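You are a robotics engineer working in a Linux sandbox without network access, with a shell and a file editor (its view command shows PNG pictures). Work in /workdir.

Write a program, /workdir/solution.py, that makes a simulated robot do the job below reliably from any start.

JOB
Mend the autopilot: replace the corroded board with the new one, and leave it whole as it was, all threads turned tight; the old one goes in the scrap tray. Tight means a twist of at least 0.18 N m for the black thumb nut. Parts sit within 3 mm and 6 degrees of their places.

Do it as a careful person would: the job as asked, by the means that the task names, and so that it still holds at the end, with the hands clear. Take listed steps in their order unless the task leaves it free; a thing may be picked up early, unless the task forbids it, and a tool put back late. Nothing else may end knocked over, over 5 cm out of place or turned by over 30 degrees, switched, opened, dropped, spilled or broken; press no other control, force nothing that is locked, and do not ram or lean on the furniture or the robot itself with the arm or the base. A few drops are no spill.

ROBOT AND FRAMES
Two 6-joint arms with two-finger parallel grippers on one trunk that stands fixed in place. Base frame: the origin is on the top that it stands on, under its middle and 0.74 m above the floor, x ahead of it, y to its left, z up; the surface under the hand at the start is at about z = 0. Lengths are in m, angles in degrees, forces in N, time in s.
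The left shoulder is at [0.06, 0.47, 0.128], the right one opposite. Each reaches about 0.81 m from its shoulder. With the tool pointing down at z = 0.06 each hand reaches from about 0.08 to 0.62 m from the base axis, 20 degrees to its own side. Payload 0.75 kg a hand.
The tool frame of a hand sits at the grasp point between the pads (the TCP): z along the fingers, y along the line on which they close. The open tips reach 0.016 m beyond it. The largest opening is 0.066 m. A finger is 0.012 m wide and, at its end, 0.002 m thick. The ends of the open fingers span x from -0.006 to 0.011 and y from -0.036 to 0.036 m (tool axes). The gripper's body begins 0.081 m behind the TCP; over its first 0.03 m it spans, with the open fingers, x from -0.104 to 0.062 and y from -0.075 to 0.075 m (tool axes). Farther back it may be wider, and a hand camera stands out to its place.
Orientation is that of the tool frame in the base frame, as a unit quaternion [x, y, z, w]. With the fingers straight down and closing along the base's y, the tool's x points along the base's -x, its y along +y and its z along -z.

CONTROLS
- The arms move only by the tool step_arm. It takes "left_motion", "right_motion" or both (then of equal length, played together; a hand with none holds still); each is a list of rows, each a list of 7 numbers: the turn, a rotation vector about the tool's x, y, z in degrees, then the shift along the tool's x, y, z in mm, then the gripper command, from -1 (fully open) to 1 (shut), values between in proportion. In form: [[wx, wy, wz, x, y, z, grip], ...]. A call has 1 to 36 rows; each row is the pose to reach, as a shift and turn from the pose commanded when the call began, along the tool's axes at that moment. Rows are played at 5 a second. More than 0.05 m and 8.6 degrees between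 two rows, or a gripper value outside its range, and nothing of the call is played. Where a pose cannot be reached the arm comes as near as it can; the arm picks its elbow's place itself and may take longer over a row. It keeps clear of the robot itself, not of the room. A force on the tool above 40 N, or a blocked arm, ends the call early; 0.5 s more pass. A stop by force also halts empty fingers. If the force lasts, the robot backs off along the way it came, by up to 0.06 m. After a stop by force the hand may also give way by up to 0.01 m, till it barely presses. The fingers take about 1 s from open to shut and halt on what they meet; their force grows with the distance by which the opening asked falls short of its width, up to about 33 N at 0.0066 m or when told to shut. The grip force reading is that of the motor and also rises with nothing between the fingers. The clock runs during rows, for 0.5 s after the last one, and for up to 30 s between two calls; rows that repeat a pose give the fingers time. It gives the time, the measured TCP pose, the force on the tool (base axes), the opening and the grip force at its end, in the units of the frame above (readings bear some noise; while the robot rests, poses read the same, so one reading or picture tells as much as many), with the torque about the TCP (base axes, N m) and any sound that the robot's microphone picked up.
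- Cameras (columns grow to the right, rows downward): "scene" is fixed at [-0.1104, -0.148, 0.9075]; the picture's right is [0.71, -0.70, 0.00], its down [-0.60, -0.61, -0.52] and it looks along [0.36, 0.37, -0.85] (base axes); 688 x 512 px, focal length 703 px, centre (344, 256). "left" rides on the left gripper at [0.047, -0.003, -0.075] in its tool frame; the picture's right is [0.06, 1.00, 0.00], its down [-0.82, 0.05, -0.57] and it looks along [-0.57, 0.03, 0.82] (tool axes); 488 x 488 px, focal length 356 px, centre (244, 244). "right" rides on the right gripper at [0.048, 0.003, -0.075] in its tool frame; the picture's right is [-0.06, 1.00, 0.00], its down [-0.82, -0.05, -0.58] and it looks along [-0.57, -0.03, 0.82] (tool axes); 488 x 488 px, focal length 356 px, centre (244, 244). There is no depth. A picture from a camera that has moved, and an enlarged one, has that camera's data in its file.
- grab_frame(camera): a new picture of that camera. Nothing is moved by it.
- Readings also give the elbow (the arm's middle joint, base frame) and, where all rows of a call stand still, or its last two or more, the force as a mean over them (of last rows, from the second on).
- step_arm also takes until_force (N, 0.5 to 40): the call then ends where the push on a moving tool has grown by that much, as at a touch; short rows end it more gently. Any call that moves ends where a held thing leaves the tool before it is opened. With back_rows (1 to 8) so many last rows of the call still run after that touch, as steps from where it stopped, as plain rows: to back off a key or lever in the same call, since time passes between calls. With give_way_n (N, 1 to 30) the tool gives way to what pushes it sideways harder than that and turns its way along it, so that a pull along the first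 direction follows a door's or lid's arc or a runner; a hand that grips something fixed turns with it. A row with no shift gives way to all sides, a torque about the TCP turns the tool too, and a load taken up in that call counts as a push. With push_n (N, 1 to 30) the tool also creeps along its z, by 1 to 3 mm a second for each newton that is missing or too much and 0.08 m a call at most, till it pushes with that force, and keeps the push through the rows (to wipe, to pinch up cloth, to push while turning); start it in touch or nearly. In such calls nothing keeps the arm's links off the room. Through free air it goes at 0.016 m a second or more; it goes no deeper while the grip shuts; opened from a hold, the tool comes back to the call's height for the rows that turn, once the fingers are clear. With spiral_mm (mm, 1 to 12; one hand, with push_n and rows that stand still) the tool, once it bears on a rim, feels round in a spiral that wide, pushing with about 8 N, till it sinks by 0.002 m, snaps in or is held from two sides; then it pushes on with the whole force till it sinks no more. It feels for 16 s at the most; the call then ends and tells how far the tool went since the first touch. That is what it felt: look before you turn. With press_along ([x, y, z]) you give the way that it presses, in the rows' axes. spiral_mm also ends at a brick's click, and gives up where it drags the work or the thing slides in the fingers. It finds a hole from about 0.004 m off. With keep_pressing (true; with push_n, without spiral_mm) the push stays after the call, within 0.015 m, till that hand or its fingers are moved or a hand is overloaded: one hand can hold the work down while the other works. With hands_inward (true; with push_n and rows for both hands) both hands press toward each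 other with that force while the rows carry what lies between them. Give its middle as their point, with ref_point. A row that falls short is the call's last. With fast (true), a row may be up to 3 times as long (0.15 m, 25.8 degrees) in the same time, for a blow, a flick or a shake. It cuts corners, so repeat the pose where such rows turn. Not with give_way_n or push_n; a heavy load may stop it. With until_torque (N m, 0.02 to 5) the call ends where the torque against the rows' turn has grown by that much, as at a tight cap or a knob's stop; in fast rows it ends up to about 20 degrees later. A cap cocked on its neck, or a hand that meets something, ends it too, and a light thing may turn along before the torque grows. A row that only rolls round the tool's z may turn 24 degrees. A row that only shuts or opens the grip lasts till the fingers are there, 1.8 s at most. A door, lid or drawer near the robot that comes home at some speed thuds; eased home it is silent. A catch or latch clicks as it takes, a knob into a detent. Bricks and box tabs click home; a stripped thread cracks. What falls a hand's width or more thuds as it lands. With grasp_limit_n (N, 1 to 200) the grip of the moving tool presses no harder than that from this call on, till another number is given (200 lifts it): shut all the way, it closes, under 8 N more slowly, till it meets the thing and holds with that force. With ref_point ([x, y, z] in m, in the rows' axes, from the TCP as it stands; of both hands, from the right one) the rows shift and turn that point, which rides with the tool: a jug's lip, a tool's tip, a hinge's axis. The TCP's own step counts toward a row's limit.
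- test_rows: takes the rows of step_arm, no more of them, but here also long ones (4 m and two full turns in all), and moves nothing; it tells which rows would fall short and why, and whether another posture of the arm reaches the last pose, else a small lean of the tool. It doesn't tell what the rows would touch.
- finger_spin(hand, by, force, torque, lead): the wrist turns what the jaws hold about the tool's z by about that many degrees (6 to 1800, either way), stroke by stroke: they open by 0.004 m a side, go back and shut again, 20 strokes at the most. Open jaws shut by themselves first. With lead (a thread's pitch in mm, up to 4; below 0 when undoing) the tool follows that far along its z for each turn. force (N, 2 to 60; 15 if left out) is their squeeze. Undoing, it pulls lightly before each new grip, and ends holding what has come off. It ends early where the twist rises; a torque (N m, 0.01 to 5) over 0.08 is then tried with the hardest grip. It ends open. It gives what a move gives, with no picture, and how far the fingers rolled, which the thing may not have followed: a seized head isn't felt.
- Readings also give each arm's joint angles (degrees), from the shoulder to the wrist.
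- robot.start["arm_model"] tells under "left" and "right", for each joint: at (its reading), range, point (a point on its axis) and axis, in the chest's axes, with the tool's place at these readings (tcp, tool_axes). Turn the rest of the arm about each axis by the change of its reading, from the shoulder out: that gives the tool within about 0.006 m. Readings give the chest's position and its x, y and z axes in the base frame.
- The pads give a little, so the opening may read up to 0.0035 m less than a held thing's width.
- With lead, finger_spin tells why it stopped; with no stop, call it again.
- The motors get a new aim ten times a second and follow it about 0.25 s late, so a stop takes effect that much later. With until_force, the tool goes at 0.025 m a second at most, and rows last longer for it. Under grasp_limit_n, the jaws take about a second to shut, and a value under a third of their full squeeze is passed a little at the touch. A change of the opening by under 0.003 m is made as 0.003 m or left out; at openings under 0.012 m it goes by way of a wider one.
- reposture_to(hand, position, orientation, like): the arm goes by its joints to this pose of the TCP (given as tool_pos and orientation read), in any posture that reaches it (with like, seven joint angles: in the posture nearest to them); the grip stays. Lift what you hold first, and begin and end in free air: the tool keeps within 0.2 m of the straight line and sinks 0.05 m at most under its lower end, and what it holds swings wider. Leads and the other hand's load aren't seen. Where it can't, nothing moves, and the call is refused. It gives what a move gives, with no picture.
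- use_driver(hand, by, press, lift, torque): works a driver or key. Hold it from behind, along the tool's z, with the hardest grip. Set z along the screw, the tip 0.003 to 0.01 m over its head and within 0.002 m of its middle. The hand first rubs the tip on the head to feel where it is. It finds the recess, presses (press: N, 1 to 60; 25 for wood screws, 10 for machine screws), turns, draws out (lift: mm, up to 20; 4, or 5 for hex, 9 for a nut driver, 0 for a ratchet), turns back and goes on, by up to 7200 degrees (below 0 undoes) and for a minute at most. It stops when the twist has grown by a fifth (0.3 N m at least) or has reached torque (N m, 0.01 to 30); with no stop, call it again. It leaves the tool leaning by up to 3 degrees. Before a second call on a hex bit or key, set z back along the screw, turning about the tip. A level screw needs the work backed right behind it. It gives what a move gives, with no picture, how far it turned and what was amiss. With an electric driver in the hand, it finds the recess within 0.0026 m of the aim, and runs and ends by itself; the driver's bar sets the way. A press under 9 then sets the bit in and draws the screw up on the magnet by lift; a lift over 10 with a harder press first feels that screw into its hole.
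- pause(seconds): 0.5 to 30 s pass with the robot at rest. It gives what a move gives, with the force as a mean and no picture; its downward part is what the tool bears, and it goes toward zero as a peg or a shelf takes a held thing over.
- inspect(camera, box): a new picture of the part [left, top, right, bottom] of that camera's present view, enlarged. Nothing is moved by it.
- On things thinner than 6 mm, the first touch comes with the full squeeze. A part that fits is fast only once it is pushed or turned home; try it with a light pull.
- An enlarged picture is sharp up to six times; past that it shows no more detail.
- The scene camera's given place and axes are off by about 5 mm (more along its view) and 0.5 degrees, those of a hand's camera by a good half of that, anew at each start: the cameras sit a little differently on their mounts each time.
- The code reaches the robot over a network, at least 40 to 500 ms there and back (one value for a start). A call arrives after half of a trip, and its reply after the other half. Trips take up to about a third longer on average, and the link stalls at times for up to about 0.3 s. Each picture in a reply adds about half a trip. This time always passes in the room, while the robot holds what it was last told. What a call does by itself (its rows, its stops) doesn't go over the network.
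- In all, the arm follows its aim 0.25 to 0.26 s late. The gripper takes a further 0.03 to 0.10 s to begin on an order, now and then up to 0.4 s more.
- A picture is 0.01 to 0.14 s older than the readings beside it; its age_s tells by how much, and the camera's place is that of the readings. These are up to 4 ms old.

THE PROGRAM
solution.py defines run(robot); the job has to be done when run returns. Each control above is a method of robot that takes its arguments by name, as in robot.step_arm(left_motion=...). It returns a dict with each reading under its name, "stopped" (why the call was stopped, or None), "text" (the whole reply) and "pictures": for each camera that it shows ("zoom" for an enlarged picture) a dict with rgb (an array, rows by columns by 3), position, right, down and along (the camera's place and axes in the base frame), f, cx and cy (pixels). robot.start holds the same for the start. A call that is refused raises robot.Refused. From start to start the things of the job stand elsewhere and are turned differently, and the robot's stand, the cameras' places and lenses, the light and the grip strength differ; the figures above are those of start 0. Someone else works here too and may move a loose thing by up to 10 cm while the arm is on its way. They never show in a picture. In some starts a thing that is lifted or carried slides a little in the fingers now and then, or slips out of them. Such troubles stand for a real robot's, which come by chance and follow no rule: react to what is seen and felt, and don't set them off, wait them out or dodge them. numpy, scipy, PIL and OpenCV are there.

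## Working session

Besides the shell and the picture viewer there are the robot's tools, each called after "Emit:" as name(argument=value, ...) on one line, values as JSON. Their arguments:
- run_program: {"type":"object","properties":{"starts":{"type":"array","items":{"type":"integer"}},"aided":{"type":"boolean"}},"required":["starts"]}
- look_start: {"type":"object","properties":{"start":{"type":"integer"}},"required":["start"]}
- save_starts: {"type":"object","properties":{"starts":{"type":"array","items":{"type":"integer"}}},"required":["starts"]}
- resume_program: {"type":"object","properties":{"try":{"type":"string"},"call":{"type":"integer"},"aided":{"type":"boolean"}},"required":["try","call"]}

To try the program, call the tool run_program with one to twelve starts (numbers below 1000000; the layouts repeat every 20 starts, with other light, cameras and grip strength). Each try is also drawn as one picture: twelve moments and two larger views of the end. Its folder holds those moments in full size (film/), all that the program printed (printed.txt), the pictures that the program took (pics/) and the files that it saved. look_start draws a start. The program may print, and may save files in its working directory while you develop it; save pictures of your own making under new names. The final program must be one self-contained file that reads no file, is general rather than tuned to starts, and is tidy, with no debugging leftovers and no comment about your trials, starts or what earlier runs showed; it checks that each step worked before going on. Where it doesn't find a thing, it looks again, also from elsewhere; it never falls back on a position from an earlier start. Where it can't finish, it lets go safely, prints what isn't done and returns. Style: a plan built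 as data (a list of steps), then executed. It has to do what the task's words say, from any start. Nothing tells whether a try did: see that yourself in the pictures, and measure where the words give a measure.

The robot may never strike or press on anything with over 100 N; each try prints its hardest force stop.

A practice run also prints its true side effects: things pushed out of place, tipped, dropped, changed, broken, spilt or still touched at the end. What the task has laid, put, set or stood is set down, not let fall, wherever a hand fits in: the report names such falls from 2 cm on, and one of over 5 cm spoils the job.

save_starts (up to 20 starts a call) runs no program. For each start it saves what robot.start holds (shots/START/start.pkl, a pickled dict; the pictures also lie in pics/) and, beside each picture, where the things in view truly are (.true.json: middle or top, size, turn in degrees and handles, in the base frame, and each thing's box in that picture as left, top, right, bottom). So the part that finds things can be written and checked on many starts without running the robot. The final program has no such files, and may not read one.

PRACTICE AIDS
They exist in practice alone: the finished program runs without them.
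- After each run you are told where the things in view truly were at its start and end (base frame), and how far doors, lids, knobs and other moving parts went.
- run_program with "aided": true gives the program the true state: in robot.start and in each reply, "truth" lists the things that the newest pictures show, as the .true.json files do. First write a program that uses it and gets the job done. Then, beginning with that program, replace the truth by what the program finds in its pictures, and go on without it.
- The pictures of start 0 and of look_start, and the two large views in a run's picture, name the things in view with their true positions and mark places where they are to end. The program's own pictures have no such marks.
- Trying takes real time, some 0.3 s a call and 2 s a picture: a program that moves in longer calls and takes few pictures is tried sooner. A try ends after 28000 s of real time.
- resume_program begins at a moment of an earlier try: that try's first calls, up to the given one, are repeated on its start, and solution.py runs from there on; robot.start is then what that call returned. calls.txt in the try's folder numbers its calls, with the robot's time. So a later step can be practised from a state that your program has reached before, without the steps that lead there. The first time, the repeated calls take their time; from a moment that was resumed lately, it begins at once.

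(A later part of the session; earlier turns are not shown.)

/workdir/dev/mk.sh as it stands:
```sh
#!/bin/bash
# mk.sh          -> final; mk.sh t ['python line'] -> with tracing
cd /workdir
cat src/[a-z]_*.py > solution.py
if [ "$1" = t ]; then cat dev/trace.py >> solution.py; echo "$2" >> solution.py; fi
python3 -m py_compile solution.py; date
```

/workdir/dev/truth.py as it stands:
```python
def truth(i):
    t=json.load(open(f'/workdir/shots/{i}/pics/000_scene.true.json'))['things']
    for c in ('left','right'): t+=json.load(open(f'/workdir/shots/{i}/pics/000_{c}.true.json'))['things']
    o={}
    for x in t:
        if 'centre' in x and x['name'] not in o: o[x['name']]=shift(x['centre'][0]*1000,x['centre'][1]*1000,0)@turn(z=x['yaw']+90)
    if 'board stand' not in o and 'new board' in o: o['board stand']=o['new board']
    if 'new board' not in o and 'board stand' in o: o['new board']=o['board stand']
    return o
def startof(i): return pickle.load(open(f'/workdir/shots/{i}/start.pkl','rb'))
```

```bash
cd /workdir && cat src/g_bench.py
```

```text
# ---------------------------------------------------------------- the things on the bench

SHOVE = 180.0


class Grasps:
    """Ways to hold a thing: tool poses in its frame and their costs, its width, and the opening to come with."""

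    def __init__(self, width, opening, tips, yaws, leans, along=(0,), best=0.0, middle=3.7):
        yaw, lean, along = grid(yaws, leans, along).T
        axes = turn(z=yaw) @ DOWN @ turn(y=lean)
        lowest = apply(axes, [(-1.25, 0, 16), (8.7, 0, 16)])[..., 2].min(axis=-1)
        pad = apply(axes, (middle, 0, 10))
        self.poses = shift(-pad[:, 0], along - pad[:, 1], tips - lowest) @ axes
        self.costs = 0.6 * ((lean - best) / 40) ** 2 + np.abs(along) / 10
        self.width, self.opening = width, opening


class Thing:
    """Something on the bench: it lies by itself, is on another thing, or is in a hand.

    period is the turn after which it looks the same. seat is its place in the autopilot, and
    hovers are the heights over the seat at which the hand pauses to look; the first is clear of it.
    fast tells whether it is screwed on.
    """

    def __init__(self, name, shape, period=360, grasps=None, seat=None, hovers=(), mass=0.0, needed=True):
        self.name, self.shape, self.period, self.grasps = name, shape, period, grasps
        self.seat, self.hovers, self.mass, self.needed = seat, hovers, mass, needed
        self.fast = self.threaded
        self.put(None)

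    def put(self, local, on=None, spread=3.0):
        """Notes its pose, in the frame of what it is on, and by how many mm that may be off."""
        self.local, self.on, self.spread = local, on, spread
        self.lost = self.slipped = False

    def lose(self, T, slipped=False):
        """Notes that it has to be looked for, starting from T."""
        self.put(flatten(T), spread=15.0)
        self.lost, self.slipped = True, slipped

    @property
    def threaded(self):
        return self.period < 90

    @property
    def root(self):
        return self.on or self

    @property
    def pose(self):
        if self.on is None:
            return self.local
        return None if self.on.pose is None else self.on.pose @ self.local


def make_things():
    leans = np.arange(-40, 41, 10)
    cover = Grasps(13.5, 40, 92, (90, 270), leans)
    bar = Grasps(16, 36, 2.5, (90, 270), leans, along=(0, -55, 55))
    nut = Grasps(26.5, 42, 3.5, range(0, 360, 30), (0, -20, 20, -40, 40), middle=0)
    board = Grasps(12, 36, 51, (0, 180), np.arange(-60, 61, 7.5), best=-12)
    things = [Thing("autopilot", autopilot_shape()), Thing("leaflet", leaflet_shape(), needed=False),
              Thing("tray", tray_shape(), 90), Thing("stand", stand_shape(), 180),
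              Thing("cover", cover_shape(), 180, cover, shift(z=16), (112,), 0.27),
              Thing("bar", bar_shape(), 180, bar, shift(z=86.7), (55, 31))]
    for name, y in zip(("left nut", "right nut"), STUDS):
        things.append(Thing(name, nut_shape(), 10, nut, shift(0, y, 104), (42, 21)))
    for name, y in zip(("new board", "old board", "second board", "third board"), (SLOTS[0], *SLOTS)):
        things.append(Thing(name, board_shape(), 180, board, shift(0, y, 20), (80, 22)))
    return {thing.name: thing for thing in things}


class Bench:
    """What is known of where the things are, and how pictures keep that up to date."""

    def __init__(self):
        self.things = make_things()
        self.autopilot = self["autopilot"]
        for thing in self.things.values():
            if thing.seat is not None:
                thing.put(thing.seat, self.autopilot)
        self["new board"].put(ON_STAND, self["stand"])

    def __getitem__(self, name):
        return self.things[name]

    def placed(self):
        return [thing for thing in self.things.values() if thing.pose is not None]

    def loose(self):
        return [thing for thing in self.placed() if thing.on is None and thing is not self.autopilot]

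    def whole(self, root):
        """The shape of a thing with all that is on it."""
        shape = Shape().join(root.shape, np.eye(4))
        shape.probes = root.shape.probes
        for other in self.things.values():
            if other.on is root:
                shape.join(other.shape, other.local)
        return shape

    def scene(self, root):
        """The other things, which may hide it."""
        return [(thing.shape, thing.pose) for thing in self.placed() if thing.root is not root and not thing.lost]

    def boxes(self, without=None):
        return fixtures() + [(thing.pose @ middle, half) for thing in self.placed() if thing is not without
                             for middle, half in thing.shape.boxes]

    def take_bearings(self, view, arm):
        """Corrects the arm's true pose by the autopilot, if enough of that is in view."""
        T, shape, scene = self.autopilot.pose, self.whole(self.autopilot), self.scene(self.autopilot)
        if view.contour(shape, T, scene)[2].sum() < 50:
            return False
        fit = locate(view, shape, T, arm.blur(T), scene)
        if fit.support < 0.45 or fit.count < 50:
            return False
        arm.correct(view, fit, T, np.zeros((6, 6)))
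        return True

    def _fit_part(self, view, thing, T, spread):
        scene = [(other.shape, other.pose) for other in self.placed() if other is not thing and not other.lost]
        return locate(view, thing.shape, T, doubt(spread, 3.0), scene)

    def check_seat(self, view, thing):
        """Sees that a part sits in its place in the autopilot."""
        fit = self._fit_part(view, thing, thing.pose, 3.0)
        if fit.quality < 0.3:
            raise Mishap(f"the {thing.name} isn't seen in its place")
        if fit.quality > 0.5 and not near(fit.pose, thing.pose, 6, 6):
            thing.put(inv(self.autopilot.pose) @ fit.pose, self.autopilot)
            raise Mishap(f"the {thing.name} doesn't sit right")

    def fallen_back(self, view, thing):
        """Looks in its seat, or on its stand, for a part that has slipped out of the fingers."""
        homes = [(thing.seat, self.autopilot)]
        if thing is self["new board"]:
            homes.append((ON_STAND, self["stand"]))
        for local, on in homes:
            for T in shift(z=[4, 22]) @ on.pose @ local:
                if view.sees(apply(T, thing.shape.frame)).mean() > 0.7:
                    fit = self._fit_part(view, thing, T, (3, 3, 6))
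                    if fit.quality > 0.55 and fit.count > 20 and near(fit.pose, T, 15, 15):
                        thing.put(inv(on.pose) @ fit.pose, on)
                        return True
        return False

    def _candidates(self, view, thing, reach):
        """Poses that the colours in view suggest, within reach of where the thing last was."""
        places = grid(np.arange(-40, 760, 7), np.arange(-580, 581, 7), [0])
        if thing.pose is not None:
            places = places[norm(places[:, :2] - thing.pose[:2, 3], axis=1) < reach]
        yaws = np.arange(-50, 51, 5.0) if thing.period == 360 else np.arange(0, thing.period, 10.0)
        found = scan(view, thing.shape, turn(z=yaws), places[view.sees(places, border=-80)])
        others = [other.pose for other in self.placed() if other.root is not thing and not other.lost]
        return [T for T in found if not any(near(T, other, 22) for other in others)]

    def find(self, view, arm, thing, reach=SHOVE):
        """Looks for a thing that lies by itself. Both its edges and its colours have to bear it out."""
        shape, scene, best, merit = self.whole(thing), self.scene(thing), None, 0.55
        view.mask(scene)
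        starts = [(T, 6.0, 0.0) for T in self._candidates(view, thing, reach)]
        if thing.pose is not None:
            elsewhere = [start for start in starts if not near(start[0], thing.pose, thing.spread + 3, 8)]
            starts = [(thing.pose, thing.spread, 0.05), *elsewhere]
        for T, spread, bonus in starts:
            blur = arm.blur(T) if arm else doubt(5, 0.4, view.pose[:3, 3] - T[:3, 3])
            fit = locate(view, shape, T, sliding(spread, min(spread, 4)) + blur, scene)
            agreement = view.agreement(shape, fit.pose)
            worth = fit.quality + 0.2 * agreement + bonus
            if fit.count > 10 and (agreement > 0.2 or fit.quality > 0.7) and worth > merit:
                best, merit = fit, worth
                if bonus and fit.quality > 0.65:
                    break
        if best:
            self._accept(view, arm, thing, best)
        return bool(best)

    def _accept(self, view, arm, thing, fit):
        if arm and fit.quality > 0.5:
            arm.correct(view, fit, flatten(fit.pose), sliding(50, 30))
        way = fit.pose[:3, 3] - view.pose[:3, 3]
        T = flatten(pose(-way * fit.pose[2, 3] / min(way[2], -100)) @ fit.pose)
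        turns = np.round(yaw_of((np.eye(4) if thing.pose is None else thing.pose) @ inv(T)) / thing.period)
        thing.put(nudge(T, np.r_[0, 0, 0, 0, 0, turns * thing.period]), spread=2.0 if arm else 10.0)

    def refresh(self, view):
        """Follows up the things that the scene camera no longer shows in their places."""
        for thing in self.loose():
            view.mask(self.scene(thing))
            if view.agreement(thing.shape, thing.pose) < -0.2:
                before, spread = thing.pose, thing.spread
                if self.find(view, None, thing) and near(before, thing.pose, 20, 15):
                    thing.put(before, spread=spread)
```

```bash
cd /workdir && sed -n 1,260p src/h_job.py
```

```text
# ---------------------------------------------------------------- the job

TRIES = 8
FULL_ROLL = 160.0
TIGHT = 0.28
TABLE_HOVER = 45.0


class Places:
    """Poses at which a thing may be set down, in the frame of what it goes on, and their costs."""

    def __init__(self, on, poses, costs=0.0):
        self.on, self.poses = on, poses.reshape(-1, 4, 4)
        self.costs = np.broadcast_to(costs, poses.shape[:-2]).ravel()

    @property
    def frame(self):
        return self.on.pose if self.on else np.eye(4)


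def lettering(view, T):
    """The white print on the handle of a board at T, seen from straight above."""
    points = grid(np.arange(-22, 22.1, 0.4), np.arange(-5.2, 5.3, 0.4), [66])
    pixels = view.project(apply(T, points)).astype(np.float32).reshape(-1, 27, 2)
    return cv2.remap(view.tone.min(axis=2), pixels[..., 0], pixels[..., 1], cv2.INTER_LINEAR)


class Job:
    def __init__(self, robot):
        self.robot, self.bench = robot, Bench()
        self.autopilot = self.bench.autopilot
        self.arms = [Arm(robot, "left"), Arm(robot, "right")]
        self.first_view = View(robot.start["pictures"]["scene"])
        self.print_on_old, self.searches = None, 0

    # ---- getting about

    def other(self, arm):
        return self.arms[arm is self.arms[0]]

    def obstacles(self, arm):
        other = self.other(arm)
        centres, radii = other.body(other.pose, other.q, other.opening)
        hand = box((centres - radii[:, None])[:-3].min(axis=0), (centres + radii[:, None])[:-3].max(axis=0))
        return self.bench.boxes() + [hand]

    def park(self, arm):
        """Takes the hand high up to its own side, looking toward the middle."""
        side = np.sign(arm.chain.shoulder[1])
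        goal = shift(270, 410 * side, 290) @ turn(z=-90 * side) @ DOWN
        if not near(arm.pose, goal, 40, 20):
            arm.travel(goal, self.obstacles(arm))

    def go(self, arm, goal):
        self.park(self.other(arm))
        if not near(arm.pose, goal, 6, 3):
            arm.travel(goal, self.obstacles(arm))

    def rise(self, arm, height):
        arm.glide(arm.chain.within_reach(shift(z=height) @ arm.pose, 590))

    # ---- looking

    def overview(self):
        return View(self.robot.grab_frame(camera="scene")["pictures"]["scene"], self.first_view.white)

    def lookouts(self, thing):
        """Arms and poses from which to look, and how far from the thing's last place: near it first, then all over."""
        close = [] if thing.pose is None else [thing.pose[:2, 3]] * 3
        wide = [*grid([150, 420], [-130, 130]), *grid([300], [-400, 400]), *grid([520], [-330, 330])]
        for k, aim in enumerate(close + wide):
            arm = min(self.arms, key=lambda arm: norm(arm.chain.shoulder[:2] - aim))
            x, y = aim - arm.chain.shoulder[:2]
            heading = np.degrees(np.arctan2(y, x)) + ((0, 65, -65)[(k + self.searches) % 3] if k < len(close) else 0)
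            goal = arm.chain.within_reach(shift(*aim) @ turn(z=heading) @ shift(x=-70, z=290) @ DOWN)
            if arm.reaches(goal):
                yield arm, goal, SHOVE if k < len(close) else np.inf

    def seek(self, thing):
        """Looks for a thing that lies by itself, with the hands' cameras and at last with the scene camera."""
        lookouts = list(self.lookouts(thing))
        self.searches += 1
        for arm, goal, reach in lookouts:
            self.go(arm, goal)
            if not arm.load:
                arm.fingers_to(WIDE_OPEN)
            view = arm.look()
            if self.autopilot.pose is not None and thing is not self.autopilot:
                self.bench.take_bearings(view, arm)
            if thing.slipped and self.bench.fallen_back(view, thing) or self.bench.find(view, arm, thing, reach):
                return True
        self.withdraw()
        return self.bench.find(self.overview(), None, thing, np.inf)

    def sight(self, arm, root):
        """Learns from a picture how the hand stands to a thing."""
        view, before = arm.look(), root.pose
        if root is self.autopilot:
            if not self.bench.take_bearings(view, arm) and not arm.load:
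                self.withdraw()
                self.bench.take_bearings(arm.look(), arm)
                raise Mishap("the autopilot can't be made out")
        elif not self.bench.find(view, arm, root) or not near(before, root.pose, 35, 20):
            root.lose(before)
            raise Mishap(f"the {root.name} isn't where it was")
        return view

    # ---- choosing arm, grasp and place

    def hovers(self, thing, on):
        return thing.hovers if on is self.autopilot else (TABLE_HOVER,)

    def effort(self, arm, thing, tools, on):
        """The cost of holding the thing with the tool at these poses, and of lifting it from there."""
        poses = shift(z=[[5], [self.hovers(thing, on)[0]]]) @ tools
        q = arm.joints_for(poses, 1)
        cost = arm.chain.strain(q).sum(axis=0)
        ok = np.isfinite(cost)
        room = arm.room(poses[:, ok], q[:, ok], self.bench.boxes(thing), thing.grasps.opening)
        cost[ok] += np.where(room < 0.25, np.inf, 4 * np.maximum(1 - room, 0) ** 2).sum(axis=0)
        if on is self.autopilot:
            cost += np.sum((self.autopilot.pose - tools)[..., :2, 3] * tools[..., :2, 0], axis=-1) / 100
            cost[thing.threaded & (tools[..., 2, 2] > -0.99)] = np.inf
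        return cost

    def place_costs(self, arm, thing, grasp, places):
        return self.effort(arm, thing, places.frame @ places.poses @ grasp, places.on) + places.costs

    def choose(self, thing, places):
        """The arm and the grasp with which the thing is best taken to one of the places, if there are any."""
        grasps, choices = thing.grasps, []
        for arm in self.arms:
            costs = grasps.costs + self.effort(arm, thing, thing.pose @ grasps.poses, thing.on)
            for k in np.argsort(costs)[:np.isfinite(costs).sum()]:
                if costs[k] < min((choice[0] for choice in choices), default=np.inf):
                    choices.append((costs[k] + self.place_costs(arm, thing, grasps.poses[k], places).min(), arm, k))
        cost, arm, k = min(choices, key=lambda choice: choice[0], default=(np.inf, None, 0))
        return (arm, grasps.poses[k]) if np.isfinite(cost) else None

    def spots(self, thing, leeway=1.5):
        """Free places on the table, the nearer to the autopilot the better."""
        yaws = np.array([-120, 0, 120] if thing.threaded else [-45, 0, 45, 90])
        poses = pose(grid(np.arange(100, 481, 30), np.arange(-450, 451, 30), [0]))[:, None] @ turn(z=yaws)
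        free = distances(apply(poses, thing.shape.frame), self.bench.boxes(thing)[1:]).min(axis=-1)
        wanted = 100 if thing.shape.frame[:, 2].max() > 80 else 70
        away = norm(gap(self.autopilot.pose, poses)[..., :2], axis=-1)
        costs = 8 * np.maximum(1 - free / wanted, 0) ** 2 + away / 400
        keep = (free > 25) & (costs < costs.min() + leeway)
        return Places(None, poses[keep], (costs + np.abs(yaws) / 450)[keep])

    def stopovers(self, thing, places):
        """Free places on the table from which the thing can be taken on to one of the places."""
        spots = self.spots(thing, leeway=3.0)
        onward = np.full(len(spots.poses), np.inf)
        for arm in self.arms:
            for grasp, cost in zip(thing.grasps.poses, thing.grasps.costs):
                cost += self.place_costs(arm, thing, grasp, places).min()
                if np.isfinite(cost):
                    onward = np.minimum(onward, cost + self.effort(arm, thing, spots.poses @ grasp, None))
        best = np.argsort(spots.costs + onward)[:150]
        return Places(None, spots.poses[best], (spots.costs + onward)[best])

    def seats(self, thing):
        return Places(self.autopilot, thing.seat @ turn(z=np.arange(0, 360, 30) if thing.threaded else 0))

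    def in_tray(self):
        x, y, yaw = grid([-18, 0, 18], [-18, 0, 18], np.arange(0, 360, 15)).T
        return Places(self.bench["tray"], shift(x, y, TRAY_FLOOR) @ turn(z=yaw), np.hypot(x, y) / 40)

    # ---- taking and setting down

    def survey_for(self, thing, places):
        """Brings the hand that is to move the thing to where it sees all of it."""
        choice = self.choose(thing, places) or self.choose(thing, self.stopovers(thing, places))
        if not choice:
            raise Mishap(f"neither arm has the room and the reach to move the {thing.name}")
        arm, grasp = choice
        self.go(arm, arm.chain.within_reach(thing.pose @ grasp @ shift(z=-90)))
        arm.fingers_to(WIDE_OPEN)
        return arm, grasp, self.sight(arm, thing.root)

    def approach(self, thing, places):
        """Brings the fingers, by sight, to just over the thing."""
        arm, grasp, _ = self.survey_for(thing, places)
        arm.fingers_to(thing.grasps.opening)
        arm.glide(shift(z=27) @ thing.pose @ grasp)
        self.sight(arm, thing.root)
        return arm, grasp

    def descend(self, arm, goal):
        if not near(arm.pose, shift(z=27) @ goal, 6, 4):
            arm.glide(shift(z=27) @ goal, pace=8)
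        arm.glide(goal, pace=8)
        arm.settle(goal, within=1.2)

    def grip(self, arm, thing):
        arm.fingers_to(0)
        if abs(arm.opening - thing.grasps.width) > 3.5:
            raise Mishap(f"the fingers missed the {thing.name}")

    def lift(self, arm, thing, grasp):
        """Takes the gripped thing up; the pads have lined it up with the hand but for sliding and swinging."""
        off = inv(arm.pose) @ thing.pose @ grasp
        arm.carry(thing, shift(off[0, 3], 0, off[2, 3]) @ turn(y=rotvec(off)[1]) @ inv(grasp))
        goal = shift(z=self.hovers(thing, thing.on)[0]) @ thing.pose @ inv(arm.hold)
        thing.put(None)
        arm.glide(goal, pace=9)

    def holder(self, thing):
        return next((arm for arm in self.arms if arm.load is thing), None)

    def take(self, thing, places):
        if self.holder(thing):
            return self.holder(thing)
        arm, grasp = self.approach(thing, places)
        self.descend(arm, thing.pose @ grasp)
        self.grip(arm, thing)
        self.lift(arm, thing, grasp)
        return arm

    def bring(self, arm, places):
        """Carries the load to just over the best of the places, by sight. Returns that place."""
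        costs = self.place_costs(arm, arm.load, inv(arm.hold), places)
        if np.isinf(costs.min()):
            thing = arm.load
            if places.on:
                self.set_down(arm, self.stopovers(thing, places))
            raise Mishap(f"the {thing.name} can't be brought to its place in this grip")
        local = places.poses[costs.argmin()]
        for k, height in enumerate(self.hovers(arm.load, places.on)):
            goal = shift(z=height) @ places.frame @ local @ inv(arm.hold)
            arm.glide(goal, pace=9) if k else self.go(arm, goal)
            self.sight(arm, places.on or self.autopilot)
        return local

    def seat(self, arm, T, height, allowed=2.5):
        """Lowers the load from that height to T; where it sits up, tries a little to each side."""
        for k, aside in enumerate(((0, 0), (0, 0), (-1.3, 0), (1.3, 0), (0, -1.2), (0, 1.2), (-2.6, 0), (2.6, 0))):
            offset = pose(turn(z=yaw_of(arm.pose @ DOWN))[:3, :2] @ aside)
            if k:
                arm.glide(shift(z=height + 8) @ offset @ T @ inv(arm.hold), pace=9)
                self.bench.take_bearings(arm.look(), arm)
            goal = offset @ T @ inv(arm.hold)
            arm.settle(shift(z=height) @ goal, within=max(allowed - 4, 0.6))
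            if arm.lower(goal) < allowed:
                return
        raise Mishap(f"the {arm.load.name} won't go down into its place")

    def let_go(self, arm, local, on):
        thing = arm.load
        arm.press(0)
        arm.carry(None)
        thing.put(local, on)
        self.draw_back(arm, thing)

    def draw_back(self, arm, thing):
        """Opens the hand, lifts it off the thing and sees that this has stayed in its place."""
        arm.fingers_to(thing.grasps.opening)
```

```bash
cd /workdir && sed -n 261,500p src/h_job.py; cat dev/trace.py
```

```text
        self.rise(arm, 60)
        arm.fingers_to(WIDE_OPEN)
        view = self.sight(arm, thing.root)
        if thing.on is self.autopilot:
            self.bench.check_seat(view, thing)

    def set_down(self, arm, places):
        local = self.bring(arm, places)
        allowed = 2.5 if places.on is self.autopilot else 8.0
        self.seat(arm, places.frame @ local, self.hovers(arm.load, places.on)[-1], allowed)
        self.let_go(arm, local, places.on)

    # ---- threads

    def regrip(self, arm, nut, roll, place):
        """Lets go of the nut, rolls back, draws the tool toward the place and grips again."""
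        arm.fingers_to(38)
        arm.roll_to(roll, np.clip(0.6 * (place - arm.pose[:3, 3]), -2, 2) + 0.15 * UP * np.sign(roll))
        self.grip(arm, nut)

    def comes_off(self, arm):
        """Whether the gripped nut follows a light pull."""
        start = arm.pose
        arm.glide(shift(z=4) @ start, free=False)
        if arm.pose[2, 3] > start[2, 3] + 1.5:
            return True
        arm.press(0)
        return False

    def come_down_rolled(self, arm, nut, grasp, roll):
        """Grips the nut on its stud with the last joint at that angle. Returns the grasp."""
        arm.roll_to(roll)
        grasp = grasp @ turn(z=yaw_of(inv(nut.pose @ grasp) @ arm.pose))
        self.descend(arm, nut.pose @ grasp)
        arm.press(0)
        self.grip(arm, nut)
        return grasp

    def tighten(self, arm, nut):
        """Turns the nut down in strokes till the twist rises, then on in small steps till it is tight."""
        idle = [0.1]
        for _ in range(16):
            nut.put(shift(z=max(nut.local[2, 3] - nut.seat[2, 3] - 0.9, 0)) @ nut.seat, self.autopilot)
            self.regrip(arm, nut, -FULL_ROLL, apply(nut.pose, nut.grasps.poses[0, :3, 3]))
            if not arm.roll_to(FULL_ROLL, -0.9 * UP, until_torque=0.1) and arm.twist < np.median(idle) + 0.1:
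                idle.append(arm.twist)
                continue
            self.regrip(arm, nut, -FULL_ROLL, apply(nut.pose, nut.grasps.poses[0, :3, 3]))
            twists = []
            while len(twists) < 2 or (twists[-1] > 0.1 and len(twists) < 14):
                arm.roll_to(arm.roll + 8)
                twists.append(arm.twist - np.median(idle))
                if len(twists) > 1 and min(twists[-2:]) > TIGHT - 0.03 or twists[-1] > TIGHT + 0.08:
                    return
        raise Mishap(f"the {nut.name} doesn't get tight")

    # ---- the steps of the plan

    def survey(self, *things):
        for thing in things:
            self.bench.find(self.first_view, None, thing)
        self.withdraw()
        view = self.overview()
        for thing in things:
            if not self.bench.find(view, None, thing) and thing.pose is None and not self.seek(thing) and thing.needed:
                raise Stuck(f"the {thing.name} is nowhere to be seen")
        for arm in self.arms:
            self.withdraw()
            self.bench.take_bearings(arm.look(), arm)

    def unscrew(self, nut):
        if not nut.fast:
            return
        arm, grasp = self.approach(nut, self.spots(nut))
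        self.come_down_rolled(arm, nut, grasp, FULL_ROLL)
        for _ in range(16):
            arm.roll_to(-FULL_ROLL, 0.9 * UP)
            nut.put(shift(z=min(nut.local[2, 3] - nut.seat[2, 3] + 0.9, 6)) @ nut.seat, self.autopilot)
            if nut.local[2, 3] > nut.seat[2, 3] + 5 and self.comes_off(arm):
                break
            self.regrip(arm, nut, FULL_ROLL, apply(nut.pose, grasp[:3, 3]))
        else:
            raise Mishap(f"the {nut.name} doesn't come off")
        nut.put(shift(z=3) @ nut.local, self.autopilot)
        nut.fast = False
        self.lift(arm, nut, grasp @ turn(z=yaw_of(inv(nut.pose @ grasp) @ arm.pose)))

    def lay_aside(self, thing):
        if thing.on is self.autopilot or self.holder(thing):
            self.set_down(self.take(thing, self.spots(thing)), self.spots(thing))

    def pick_out(self, old, *others):
        """The board to be replaced is the one of the new board's colour."""
        _, _, view = self.survey_for(old, self.spots(old))
        handle = grid(range(-30, 31, 3), [-4, 0, 4], [66])
        green = [view.evidence("green", apply(board.pose, handle)).mean() for board in (old, *others)]
        if max(green) < 0.25:
            raise Mishap("no board matches the new one")
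        if np.argmax(green):
            found = others[np.argmax(green) - 1]
            old.seat, found.seat = found.seat, old.seat
            for board in (old, found):
                board.put(board.seat, self.autopilot)
        self.bench["new board"].seat = old.seat
        self.print_on_old = lettering(view, old.pose)

    def scrap(self, board, tray):
        if board.on is not tray:
            self.set_down(self.take(board, self.in_tray()), self.in_tray())

    def tell_ends(self, board):
        """The board is keyed: its lettering has to read the same way as the old one's did."""
        _, _, view = self.survey_for(board, self.seats(board))
        pattern = self.print_on_old[8:-8, 3:-3]
        prints = [lettering(view, board.pose @ turn(z=yaw)) for yaw in (0, 180)]
        match = [cv2.matchTemplate(seen, pattern, cv2.TM_CCOEFF_NORMED).max() for seen in prints]
        if match[1] > match[0]:
            board.root.put(board.root.pose @ turn(z=180))

    def plug_in(self, board):
        arm = self.take(board, self.seats(board))
        local = self.bring(arm, self.seats(board))
        self.seat(arm, self.autopilot.pose @ local, 14, allowed=4.0)
        for newtons in (14, 20, 26, 31, 35):
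            arm.press(newtons)
            if "snap" in arm.heard or "click" in arm.heard:
                return self.let_go(arm, local, self.autopilot)
        raise Mishap(f"the {board.name} doesn't snap in")

    def put_back(self, thing):
        self.set_down(self.take(thing, self.seats(thing)), self.seats(thing))

    def screw_on(self, nut):
        if nut.fast:
            arm, grasp = self.approach(nut, self.seats(nut))
            self.come_down_rolled(arm, nut, grasp, -FULL_ROLL)
        else:
            arm = self.take(nut, self.seats(nut))
            self.bring(arm, self.seats(nut))
            arm.roll_to(-FULL_ROLL)
            T = self.autopilot.pose @ shift(z=6) @ nut.seat
            self.seat(arm, T @ turn(z=yaw_of(inv(T) @ arm.pose @ arm.hold)), nut.hovers[-1] - 6, allowed=4.5)
            arm.press(5)
            arm.roll_to(FULL_ROLL, until_torque=0.15)
            if self.comes_off(arm):
                raise Mishap(f"the {nut.name} hasn't caught its thread")
            arm.carry(None)
            nut.put(shift(z=5) @ nut.seat, self.autopilot)
            nut.fast = True
        self.tighten(arm, nut)
        nut.put(nut.seat, self.autopilot)
        self.draw_back(arm, nut)

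    def withdraw(self):
        for arm in self.arms:
            self.park(arm)

    # ---- when something goes wrong

    def put_away(self, arm):
        """Sets the load down where it is safe: the new board on its stand, else on the table."""
        thing, places = arm.load, Places(self.bench["stand"], ON_STAND @ turn(z=[0]))
        if thing is not self.bench["new board"] or np.isinf(self.place_costs(arm, thing, inv(arm.hold), places).min()):
            places = self.spots(thing)
        self.set_down(arm, places)

    def recover(self, empty):
        """Brings the hands into free air, finds what has gone astray, and empties the hands if asked to."""
        for arm in self.arms:
            if arm.load:
                self.rise(arm, max(arm.load.seat[2, 3] + arm.load.hovers[0] - (arm.pose @ arm.hold)[2, 3], 0))
            elif arm.pose[2, 3] < 180:
                arm.press(0)
                arm.fingers_to(max(arm.opening, 40))
                self.rise(arm, 60)
        for thing in self.bench.loose():
            if thing.lost and not self.seek(thing):
                raise Stuck(f"the {thing.name} is nowhere to be seen")
        for arm in self.arms:
            if arm.load and empty:
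                self.put_away(arm)

    def perform(self, action, names):
        for attempt in range(TRIES):
            try:
                if attempt:
                    self.recover(empty=attempt % 2 == 0)
                elif not any(arm.load for arm in self.arms) and self.bench.loose():
                    self.bench.refresh(self.overview())
                return action(self, *(self.bench[name] for name in names))
            except Mishap as mishap:
                print(f"  {mishap}")
        raise Stuck(f"{TRIES} tries have failed")

    def give_up(self):
        for action in (lambda: self.recover(empty=True), self.withdraw):
            try:
                action()
            except (Mishap, Stuck) as trouble:
                print(f"  {trouble}")


PLAN = [
    ("find the things", Job.survey, ["autopilot", "leaflet", "tray", "stand"]),
    ("undo the left nut", Job.unscrew, ["left nut"]),
    ("lay the left nut aside", Job.lay_aside, ["left nut"]),
    ("undo the right nut", Job.unscrew, ["right nut"]),
    ("lay the right nut aside", Job.lay_aside, ["right nut"]),
    ("lift off the cover", Job.lay_aside, ["cover"]),
    ("lift off the bar", Job.lay_aside, ["bar"]),
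    ("pick out the corroded board", Job.pick_out, ["old board", "second board", "third board"]),
    ("put the corroded board in the tray", Job.scrap, ["old board", "tray"]),
    ("see which way round the new board stands", Job.tell_ends, ["new board"]),
    ("plug in the new board", Job.plug_in, ["new board"]),
    ("put the bar back", Job.put_back, ["bar"]),
    ("put the cover back", Job.put_back, ["cover"]),
    ("screw the right nut on tight", Job.screw_on, ["right nut"]),
    ("screw the left nut on tight", Job.screw_on, ["left nut"]),
    ("take the hands clear", Job.withdraw, []),
]


def run(robot):
    job = Job(robot)
    for number, (words, action, names) in enumerate(PLAN):
        print(words)
        try:
            job.perform(action, names)
        except Stuck as trouble:
            job.give_up()
            print(f"Stopped: {trouble}. Not done: " + "; ".join(step[0] for step in PLAN[number:]))
            return
    print("The autopilot is mended.")


import pickle, time, glob
LOG=[];OFFSET=[0]
np.set_printoptions(precision=1,suppress=True,linewidth=200)
class Rec:
    def __init__(s,robot):
        s.r=robot; s.start=robot.start; s.Refused=robot.Refused; s.last=s.seen=s.start; LOG.append(('start',{},s.start))
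    def __getattr__(s,n):
        def f(**k):
            t=time.time();r=getattr(s.r,n)(**k);r['wall']=time.time()-t
            LOG.append((n,k,r))
            if 'left_tool_pos' in r:
                s.last=r
                ex=[l[:110] for l in r['text'].split('\n') if l.startswith(('heard','stopped'))]
                if ex: say('    !',ex)
            if r.get('truth'): s.seen=r
            return r
        return f
import builtins
def say(*a):
    with open('trace.txt','a') as f: builtins.print(f'[{len(LOG)-1+OFFSET[0]}]',*a,file=f)
def print(*a):
    say('PRINT',*a);builtins.print(f'[{len(LOG)-1+OFFSET[0]}]',*a)
TN={'cover':'cover','bar':'bar','nut':'nut','stand':'stand','tray':'tray','leaflet':'leaflet','new board':'new','old board':'corroded','autopilot':'cover'}
OFF=[np.zeros(3)]
def tru(name,T):
    key=next((v for k,v in TN.items() if k in name),'?');r=next((r for n,k,r in LOG[::-1] if r.get('truth')),None)
    c=[(np.array(t['centre'])*1000+OFF[0],t) for t in (r['truth'] if r else []) if key in t['name'] and 'centre' in t]
    if not c: return ''
    p,t=min(c,key=lambda x:norm(x[0][:2]-T[:2,3]));h={'cover':54,'bar':6,'nut':8,'new':33,'corroded':33,'stand':7.5,'tray':17.5}.get(key,0)
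    return f"err {apply(T,(0,0,h))-p} yaw {(yaw_of(T)-t['yaw']-90+90)%180-90:.0f} tilt {t['tilt']}"
def patch(cls,name):
    def deco(f):
        old=getattr(cls,name);setattr(cls,name,lambda *a,**k:f(old,*a,**k))
    return deco
FITS=[];_locate=locate
def locate(*a,**k):
    f=_locate(*a,**k);FITS.append(f);return f
def fs(fits): return ' '.join(f'{f.support:.2f},{f.balance:.2f}/{f.count:.0f}' for f in fits)
@patch(Bench,'take_bearings')
def _(old,s,view,arm,*a,**k):
    p=arm.pose;n=len(FITS);ok=old(s,view,arm,*a,**k);say('  bearings',arm.hand,ok,fs(FITS[n:]),gap(p,arm.pose),'at',arm.pose[:3,3]);return ok
@patch(Bench,'find')
def _(old,s,view,arm,thing,*a,**k):
    p=thing.pose;n=len(FITS);ok=old(s,view,arm,thing,*a,**k);T=thing.pose
    if ok and thing.name=='autopilot':
        c=[t for t in LOG[0][2].get('truth',[]) if 'cover' in t['name'] and 'centre' in t]
        if c: OFF[0]=(T[:3,3]-np.array(c[0]['centre'])*1000)*(1,1,0)
    say('  find',thing.name,arm.hand if arm else 'scene',ok,fs(FITS[n:]),*([f'agr {view.agreement(thing.shape,T):.2f}',T[:3,3],round(yaw_of(T)),'moved',gap(p,T)[[0,1,5]] if p is not None else '',tru(thing.name,T)] if ok else []));return ok
@patch(Arm,'_measure_hold')
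def _(old,s,view):
    h=s.hold;n=len(FITS);old(s,view);say('  hold',s.load.name,fs(FITS[n:]),gap(h,s.hold),tru(s.load.name,s.pose@s.hold))
@patch(Arm,'lower')
def _(old,s,goal,*a,**k):
    m=gap(goal,s.pose);h=old(s,goal,*a,**k);say('  lower from',m,'to',gap(goal,s.pose),'push',s.robot.last[s.hand+'_ft_force'][2]);return h
@patch(Arm,'press')
def _(old,s,n,*a,**k):
    p=s.pose;r=old(s,n,*a,**k)
    if n: say('  press',n,s.robot.last[s.hand+'_ft_force'],gap(p,s.pose))
    return r
@patch(Arm,'roll_to')
def _(old,s,roll,*a,**k):
    r=old(s,roll,*a,**k)
    if s.grip==1: say(f'  roll {s.roll:.0f} twist {s.twist:.2f} op {s.opening:.1f}',s.pose[:3,3])
    return r
@patch(Job,'choose')
def _(old,s,thing,places):
    r=old(s,thing,places)
    if not r: say('  choose',thing.name,'NONE');return r
    arm,g=r;say('  choose',thing.name,arm.hand,'lean',round(np.degrees(np.arcsin(g[0,2]*g[1,1]-g[1,2]*g[0,1]))),'yaw',round(yaw_of(thing.pose@g@DOWN)));return arm,g
@patch(Job,'lift')
def _(old,s,arm,thing,grasp,*a,**k):
    say('  lift',thing.name,'miss',gap(thing.pose@grasp,arm.pose),'op',round(arm.opening,1))
    COUNT[thing.name]=COUNT.get(thing.name,0)+1
    rng=np.random.default_rng(int(abs(arm.pose[0,3])*1000))
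    if SLIP and rng.random()<SLIP and COUNT[thing.name]<4:
        g=Arm.glide
        def glide(self,goal,**k):
            Arm.glide=g;h=rng.uniform(8,22);say('FORCED slip',thing.name,round(h));g(self,shift(z=h)@self.pose,pace=9)
            self._read(self.robot.step_arm(**{self.hand+'_motion':[[0]*6+[1-2*(self.opening+6)/66]]}))
            self.grip=1-2*self.opening/66;g(self,shift(z=25)@self.pose);self.fingers_to(0)
        Arm.glide=glide
    return old(s,arm,thing,grasp,*a,**k)
COUNT={};SLIP=0
@patch(Bench,'fallen_back')
def _(old,s,view,thing):
    n=len(FITS);ok=old(s,view,thing);say('  fallen back',thing.name,ok,fs(FITS[n:]),*([thing.on.name,thing.local[:3,3],rotvec(thing.local),tru(thing.name,thing.pose)] if ok else []));return ok
@patch(Bench,'check_seat')
def _(old,s,view,thing):
    n=len(FITS);p=thing.pose
    try: return old(s,view,thing)
    finally: say('  seat',thing.name,fs(FITS[n:]),gap(p,FITS[-1].pose),tru(thing.name,p))
FORCE=set()
@patch(Job,'take')
def _(old,s,thing,places):
    if thing.name in FORCE and places.on is s.autopilot and not s.holder(thing):
        FORCE.discard(thing.name);g=thing.grasps;keep=g.costs.copy();rng=np.random.default_rng(int(abs(thing.pose[0,3])*1000))
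        if thing.threaded: g.costs=keep+np.where(np.abs(g.poses[:,2,2]+np.cos(np.radians(rng.choice([20,40]))))<0.01,0,50)
        if thing.name=='bar': g.costs=keep+np.where(np.abs(g.poses[:,1,3])>30,0,50)
        say('FORCED relay',thing.name)
        try: arm=old(s,thing,places if thing.name=='bar' else s.stopovers(thing,places))
        finally: g.costs=keep
        if thing.name=='new board': s.set_down(arm,s.stopovers(thing,places))
    return old(s,thing,places)
DROP={}
@patch(Arm,'travel')
def _(old,s,goal,boxes):
    if s.load and DROP.get(s.load.name):
        DROP[s.load.name]-=1
        if not DROP[s.load.name]:
            rng=np.random.default_rng(int(abs(s.pose[0,3])*1000)+SEED);k=int(rng.integers(*ROWS));step=Arm._step;name=s.load.name
            def drop(self,rows,**o):
                Arm._step=step;rows=np.array(rows,float)[:k+3];rows[k:,6]=1-2*30/66
                self._read(self.robot.step_arm(**{self.hand+'_motion':rows.tolist()}));self._forget();self.grip=rows[-1,6]
                self.robot.pause(seconds=1.5);r=self.robot.grab_frame(camera='scene')
                say('FORCED drop',name,'row',k,'at',self.pose[:3,3],*[(t['name'],t.get('centre'),t.get('yaw'),t.get('tilt')) for t in r.get('truth',[]) if name in t['name']])
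                self.fingers_to(0)
            Arm._step=drop
    return old(s,goal,boxes)
SEED=0;ROWS=(1,9)
JOB=[None]
@patch(Arm,'look')
def _(old,s):
    if SAVE: checkpoint(f'look{len(LOG)}',JOB[0])
    return old(s)
@patch(Job,'overview')
def _(old,s):
    if SAVE: checkpoint(f'look{len(LOG)}',JOB[0])
    return old(s)
def checkpoint(name,state):
    class P(pickle.Pickler):
        def persistent_id(s,o):
            if isinstance(o,Rec): return 'R'
            if isinstance(o,type) and globals().get(o.__name__) is o and o.__module__==__name__: return o.__name__
        def reducer_override(s,o):
            if not isinstance(o,(type,Rec)) and type(o).__module__==__name__ and hasattr(o,'__dict__') and globals().get(type(o).__name__) is type(o):
                return (object.__new__,(type(o),),{k:v for k,v in o.__dict__.items() if k not in('edge_maps','colours','tone','logs','maps','frame')})
            return NotImplemented
    with open(f'ck_{name}.pkl','wb') as f: P(f).dump((len(LOG)-1+OFFSET[0],state,OFF[0]))
def restore(run,name,R):
    class U(pickle.Unpickler):
        def persistent_load(s,i): return R if i=='R' else globals()[i]
    OFFSET[0],state,OFF[0]=U(open(glob.glob(f'/workdir/runs/{run}*/ck_{name}.pkl')[0],'rb')).load()
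    return state
RESUME=None;UNTIL=99;SAVE=True
def run(robot):
    R=Rec(robot);t0=time.time()
    try:
        job=restore(*RESUME,R) if RESUME else Job(R)
        JOB[0]=job
        for number,(words,action,names) in enumerate(PLAN):
            if RESUME and number<RESUME[1] or number>UNTIL: continue
            if SAVE: checkpoint(number,job)
            say('STEP',number,words,'t',R.last['time'],'wall',round(time.time()-t0))
            try: job.perform(action,names)
            except Stuck as trouble:
                job.give_up();print('STOPPED',trouble);return
        say('DONE',R.last['time'],'wall',round(time.time()-t0))
    finally:
        if SAVE: pickle.dump(LOG,open('log.pkl','wb'))
```

```bash
cd /workdir && bash dev/mk.sh && cp solution.py dev/solution_032.py && ls runs | tail -30 && grep -n -A70 "STEP 1 " runs/031_start822*/trace.txt | head -120
```

```text
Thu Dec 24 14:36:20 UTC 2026
027_start8911
027_start9012
028_start12315
028_start6709
029_start12315
030_start12315
031_start1024
031_start1125
031_start1226
031_start1327
031_start216
031_start317
031_start418
031_start519
031_start620
031_start721
031_start822
031_start923
032_start200
032_start201
032_start202
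032_start203
032_start204
032_start205
032_start206
032_start207
032_start208
032_start209
032_start210
032_start211
14:[8] STEP 1 undo the left nut t 29.7 wall 51
15-[9]   choose left nut left lean 0 yaw -90
16-[11]   bearings left True 0.79,0.76/372 [-5.8 -2.  -0.2  0.2 -0.1  0.2] at [355.5  82.6 210.4]
17-[14]   bearings left True 0.70,0.68/399 [0.1 0.  0.1 0.1 0.1 0.1] at [359.   88.  147.9]
18-[20]   roll -160 twist -0.06 op 26.7 [359.9  86.5 122.5]
19-[24]   roll -159 twist -0.11 op 26.2 [359.8  86.9 125.5]
20-[28]   roll -159 twist -0.11 op 26.6 [359.9  86.5 126.4]
21-[32]   roll -160 twist -0.07 op 26.7 [359.9  86.6 127.9]
22-[36]   roll -159 twist -0.09 op 26.0 [360.2  85.6 129.3]
23-[40]   roll -159 twist -0.12 op 26.6 [360.5  84.8 129.7]
24-[46]   roll -159 twist -0.09 op 26.7 [360.4  86.2 128.4]
25-[52]   roll -159 twist -0.06 op 26.0 [360.2  85.3 129. ]
26-[58]   roll -160 twist -0.06 op 26.7 [359.9  85.6 130.1]
27-[64]   roll -160 twist -0.04 op 26.7 [360.1  85.7 129.9]
28-[65]   lift left nut miss [-1.1  0.3 -0.8  0.1  0.1 -0. ] op 26.7
29-[66] STEP 2 lay the left nut aside t 174.0 wall 150
30-[69]   hold left nut 0.64,0.56/78 0.63,0.53/77 [-0.8  0.1 -0.6  0.4  0.  -0.1] 
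31-[69]   bearings left False  [ 0.  0.  0.  0. -0.  0.] at [189.8  -2.1  64.3]
32-[70]   lower from [-0.2 -2.3 46.1  0.   0.3 -0.2] to [-0.8  0.6  3.  -0.2 -0.2 -0.2] push 12.7
33-[75]   find left nut left True 0.70,0.62/53 agr 0.90 [189.4  -0.3   0. ] 120 moved [-0.6 -0.3  0. ] 
34-[75] STEP 3 undo the right nut t 197.1 wall 166
35-[76]   choose right nut right lean 0 yaw 90
36-[79]   bearings right True 0.82,0.81/369 [ 1.9 -0.5  0.5  0.1  0.1  0.1] at [359.1 -70.4 212.6]
37-[82]   bearings right True 0.73,0.70/374 [-0.4  0.1 -0.3 -0.   0.1  0. ] at [359.3 -64.1 151.1]
38-[87]   roll -159 twist -0.06 op 26.0 [361.5 -64.8 125.3]
39-[91]   roll -159 twist -0.14 op 26.5 [362.3 -64.5 125.3]
40-[95]   roll -159 twist -0.11 op 26.5 [361.3 -64.6 126.5]
41-[99]   roll -159 twist -0.07 op 26.2 [362.  -64.4 127.5]
42-[103]   roll -159 twist -0.08 op 26.7 [360.6 -65.2 128.4]
43-[107]   roll -160 twist -0.14 op 26.0 [361.1 -65.1 128.3]
44-[113]   roll -159 twist -0.10 op 26.7 [361.2 -64.9 129.5]
45-[114]   lift right nut miss [ 2.1  2.2  2.7  0.6 -0.4 -0. ] op 26.7
46-[115] STEP 4 lay the right nut aside t 301.4 wall 240
47-[117]   hold right nut 0.48,0.44/50 0.69,0.61/76 [ 3.1  0.  -3.1  0.   0.1  0. ] 
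48-[117]   bearings right False  [ 0.  0.  0.  0.  0. -0.] at [ 218.2 -153.6   62.5]
49-[119]   lower from [-0.2  0.7 45.4  0.  -0.1 -0.1] to [-0.3 -0.   0.1  0.3 -0.2  0. ] push 14.6
50-[124]   find right nut right True 0.74,0.70/55 agr 1.00 [ 218.3 -150.1    0. ] -120 moved [-1.7 -0.1 -0. ] 
51-[124] STEP 5 lift off the cover t 322.1 wall 256
52-[125]   choose cover left lean 20 yaw -90
53-[128]   bearings left True 0.81,0.79/243 [-0.1 -0.3  0.1 -0.  -0.1 -0.1] at [362.7  40.  212.5]
54-[131]   bearings left True 0.77,0.70/256 [-0.3 -0.1 -0.5  0.1 -0.5 -0. ] at [358.9  13.  148.5]
55-[135]   lift cover miss [-1.2  1.3 -1.5  0.4 -0.  -0. ] op 13.6
56-[138]   hold cover 0.71,0.64/239 0.70,0.65/237 [ 0.1  0.6  0.6 -0.4  0.   0.1] 
57-[138]   bearings left False  [ 0.  0.  0.  0. -0.  0.] at [128.4 210.  152.4]
58-[139]     ! ['stopped in row 12 (left hand): the force on the tool changed by as much as was asked; the commanded pose now l']
59-[139]   lower from [-0.1 -0.1 43.4 -0.   0.3 -0.2] to [ 0.4  0.1  1.9  0.2 -0.4 -0.1] push -1.1
60-[144]   find cover left True 0.77,0.74/272 agr 1.00 [132.5 214.9   0. ] 90 moved [2.5 4.9 0.1] 
61-[144] STEP 6 lift off the bar t 371.9 wall 293
62-[145]   choose bar right lean 20 yaw 90
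63-[148]   bearings right True 0.83,0.81/573 [ 0.2 -0.   0.1  0.  -0.   0. ] at [360.8 -17.3 187.4]
64-[151]   bearings right True 0.81,0.79/676 [-0.1 -0.1 -0.2  0.  -0.1  0. ] at [360.7   8.  133.3]
65-[154]   lift bar miss [-0.8  0.2 -2.6  0.2 -0.   0. ] op 14.8
66-[157]   hold bar 0.76,0.75/278 [ 0.2  0.   0.6 -0.1  0.  -0.2] 
67-[157]   bearings right False  [ 0.  0.  0.  0.  0. -0.] at [ 458.4 -240.9   61.6]
68-[158]   lower from [-1.6 -1.  43.  -0.1  0.2  0.1] to [ 2.3  0.1 -0.3  0.8 -0.2 -0.1] push 11.2
69-[163]   find bar right True 0.85,0.83/211 agr 1.00 [ 461.7 -238.1    0. ] 0 moved [1.7 1.9 0.2] 
70-[163] STEP 7 pick out the corroded board t 418.2 wall 325
71-[164]   choose old board left lean 23 yaw 0
72-[167]   bearings left True 0.75,0.66/494 [-0.1  0.8 -1.  -0.  -0.2  0.1] at [323.5   8.4 171.9]
73-[167] STEP 8 put the corroded board in the tray t 432.6 wall 336
74-[168]   choose old board left lean 23 yaw 0
75-[169]   bearings left True 0.76,0.66/498 [-0.1 -0.   0.  -0.1 -0.1 -0. ] at [323.4   8.4 171.9]
76-[172]   bearings left True 0.72,0.70/418 [ 0.7  0.6 -0.   0.  -0.   0. ] at [362.4  13.  115.3]
77-[174]   lift old board miss [-0.6 -0.2 -2.3 -0.   0.1 -0.2] op 10.8
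78-[175]     ! ['heard: pop']
79-[177]   hold old board 0.72,0.65/133 0.72,0.63/132 [ 0.1 -0.3  0.7  0.3 -0.  -0.2] 
80-[177]   find tray left True 0.91,0.80/138 agr 0.89 [381.  322.8   0. ] 22 moved [ 0.3 -6.1 -0.8] 
81-[179]   lower from [ 1.  -0.4 45.6  0.1 -0.3 -0.2] to [ 2.1 -1.  -0.2  0.  -0.6  0.1] push 11.7
82-[184]   find tray left True 0.79,0.76/203 agr 1.00 [381.1 323.3   0. ] 22 moved [0.1 0.4 0.1] 
83-[184] STEP 9 see which way round the new board stands t 467.7 wall 364
84-[185]   choose new board right lean 23 yaw 7
```

```bash
cd /workdir && cat dev/lib.py; ls dev; nproc
```

```text
import sys,os,pickle,json,glob,time
_src=''.join(open(f).read() for f in sorted(glob.glob('/workdir/src/[a-z]_*.py')))
open('/tmp/_all.py','w').write(_src)
exec(compile(_src,'/tmp/_all.py','exec'))
from PIL import Image
np.set_printoptions(precision=2,suppress=True,linewidth=200)
def loadlog(run): return pickle.load(open(glob.glob(f'/workdir/runs/{run}*/log.pkl')[0],'rb'))
exec(open('/workdir/dev/truth.py').read())
def draw(v,scene,S=2,gain=1.0):
    im=cv2.resize(np.clip(v.tone*float(gain),0,255).astype(np.uint8),None,fx=S,fy=S,interpolation=cv2.INTER_CUBIC)
    for i,(s,T) in enumerate(scene):
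        p,n,w=v.contour(s,T,[x for j,x in enumerate(scene) if j!=i],spacing=4)
        for u,ww in zip(v.project(apply(T,p)),w):
            cv2.circle(im,tuple(np.round(((u+.5)*S-.5)*16).astype(int)),int(6*S),(255,255,0) if ww>=1 else (255,0,255),-1,cv2.LINE_AA,4)
    return im
def tile(ims,out='/tmp/m.png',cols=2):
    h=max(i.shape[0] for i in ims);w=max(i.shape[1] for i in ims)
    W=np.zeros((h*((len(ims)+cols-1)//cols),w*cols,3),np.uint8)
    for k,i in enumerate(ims): W[h*(k//cols):h*(k//cols)+i.shape[0],w*(k%cols):w*(k%cols)+i.shape[1]]=i
    Image.fromarray(W).save(out)
class Replay:
    class Refused(Exception): pass
    def __init__(s,L,i=1): s.L=L;s.i=i;s.start=L[0][2];s.last=L[0][2]
    def __getattr__(s,n):
        def f(**k):
            m,k0,r=s.L[s.i];assert m==n,(m,n,s.i);s.i+=1;return r
        return f
class OnePic:
    def __init__(s,run,n):
        d=glob.glob(f'/workdir/runs/{run}*')[0]
        calls=[int(l.split()[0]) for l in open(d+'/calls.txt') if 'grab_frame' in l]
        files=[f for f in sorted(glob.glob(d+'/pics/*.png'),key=lambda f:int(os.path.basename(f).split('_')[0])) if not os.path.basename(f).startswith('000')]
        own=looks(run);f=files[own.index(n)+len(files)-len(calls)] if len(files)>=len(calls) else files[own.index(n)]
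        s.cam=f[:-4].split('_')[-1];s.pic=json.load(open(f[:-4]+'.json'));s.pic['rgb']=np.array(Image.open(f).convert('RGB'));s.dir=d
    def grab_frame(s,camera): assert camera==s.cam;return {'pictures':{camera:s.pic}}
def at(run,n):
    """job state just before picture n of the run"""
    R=OnePic(run,n)
    class U(pickle.Unpickler):
        def persistent_load(s,i): return R if i=='R' else globals()[i]
    _,job,off=U(open(f'{R.dir}/ck_look{n}.pkl','rb')).load()
    job.off=off;job.cam=R.cam
    job.arm=dict(zip(('left','right'),job.arms)).get(job.cam)
    for t in job.bench.things.values():
        f=_FRESH[t.name];t.shape=f.shape;t.grasps=f.grasps
    return job
_FRESH=make_things()
def looks(run): return sorted(int(os.path.basename(f)[7:-4]) for f in glob.glob(f'/workdir/runs/{run}*/ck_look*.pkl'))
def viewof(job): return job.arm.look() if job.arm else job.overview()
PA.pkl
PB.pkl
base0.py
bench.py
bench.sh
calib.py
e1.py
e10.py
e11.py
e2.py
e3.py
e4.py
e5.py
e6.py
e7.py
e8.py
e9.py
fake.py
hb.py
hcache.py
holds.py
kin0.py
lib.py
lows.py
mk.sh
pm.py
pm2.py
puts.py
rec.py
shove.py
solution_025.py
solution_027.py
solution_032.py
trace.py
truth.py
x1.py
2
```

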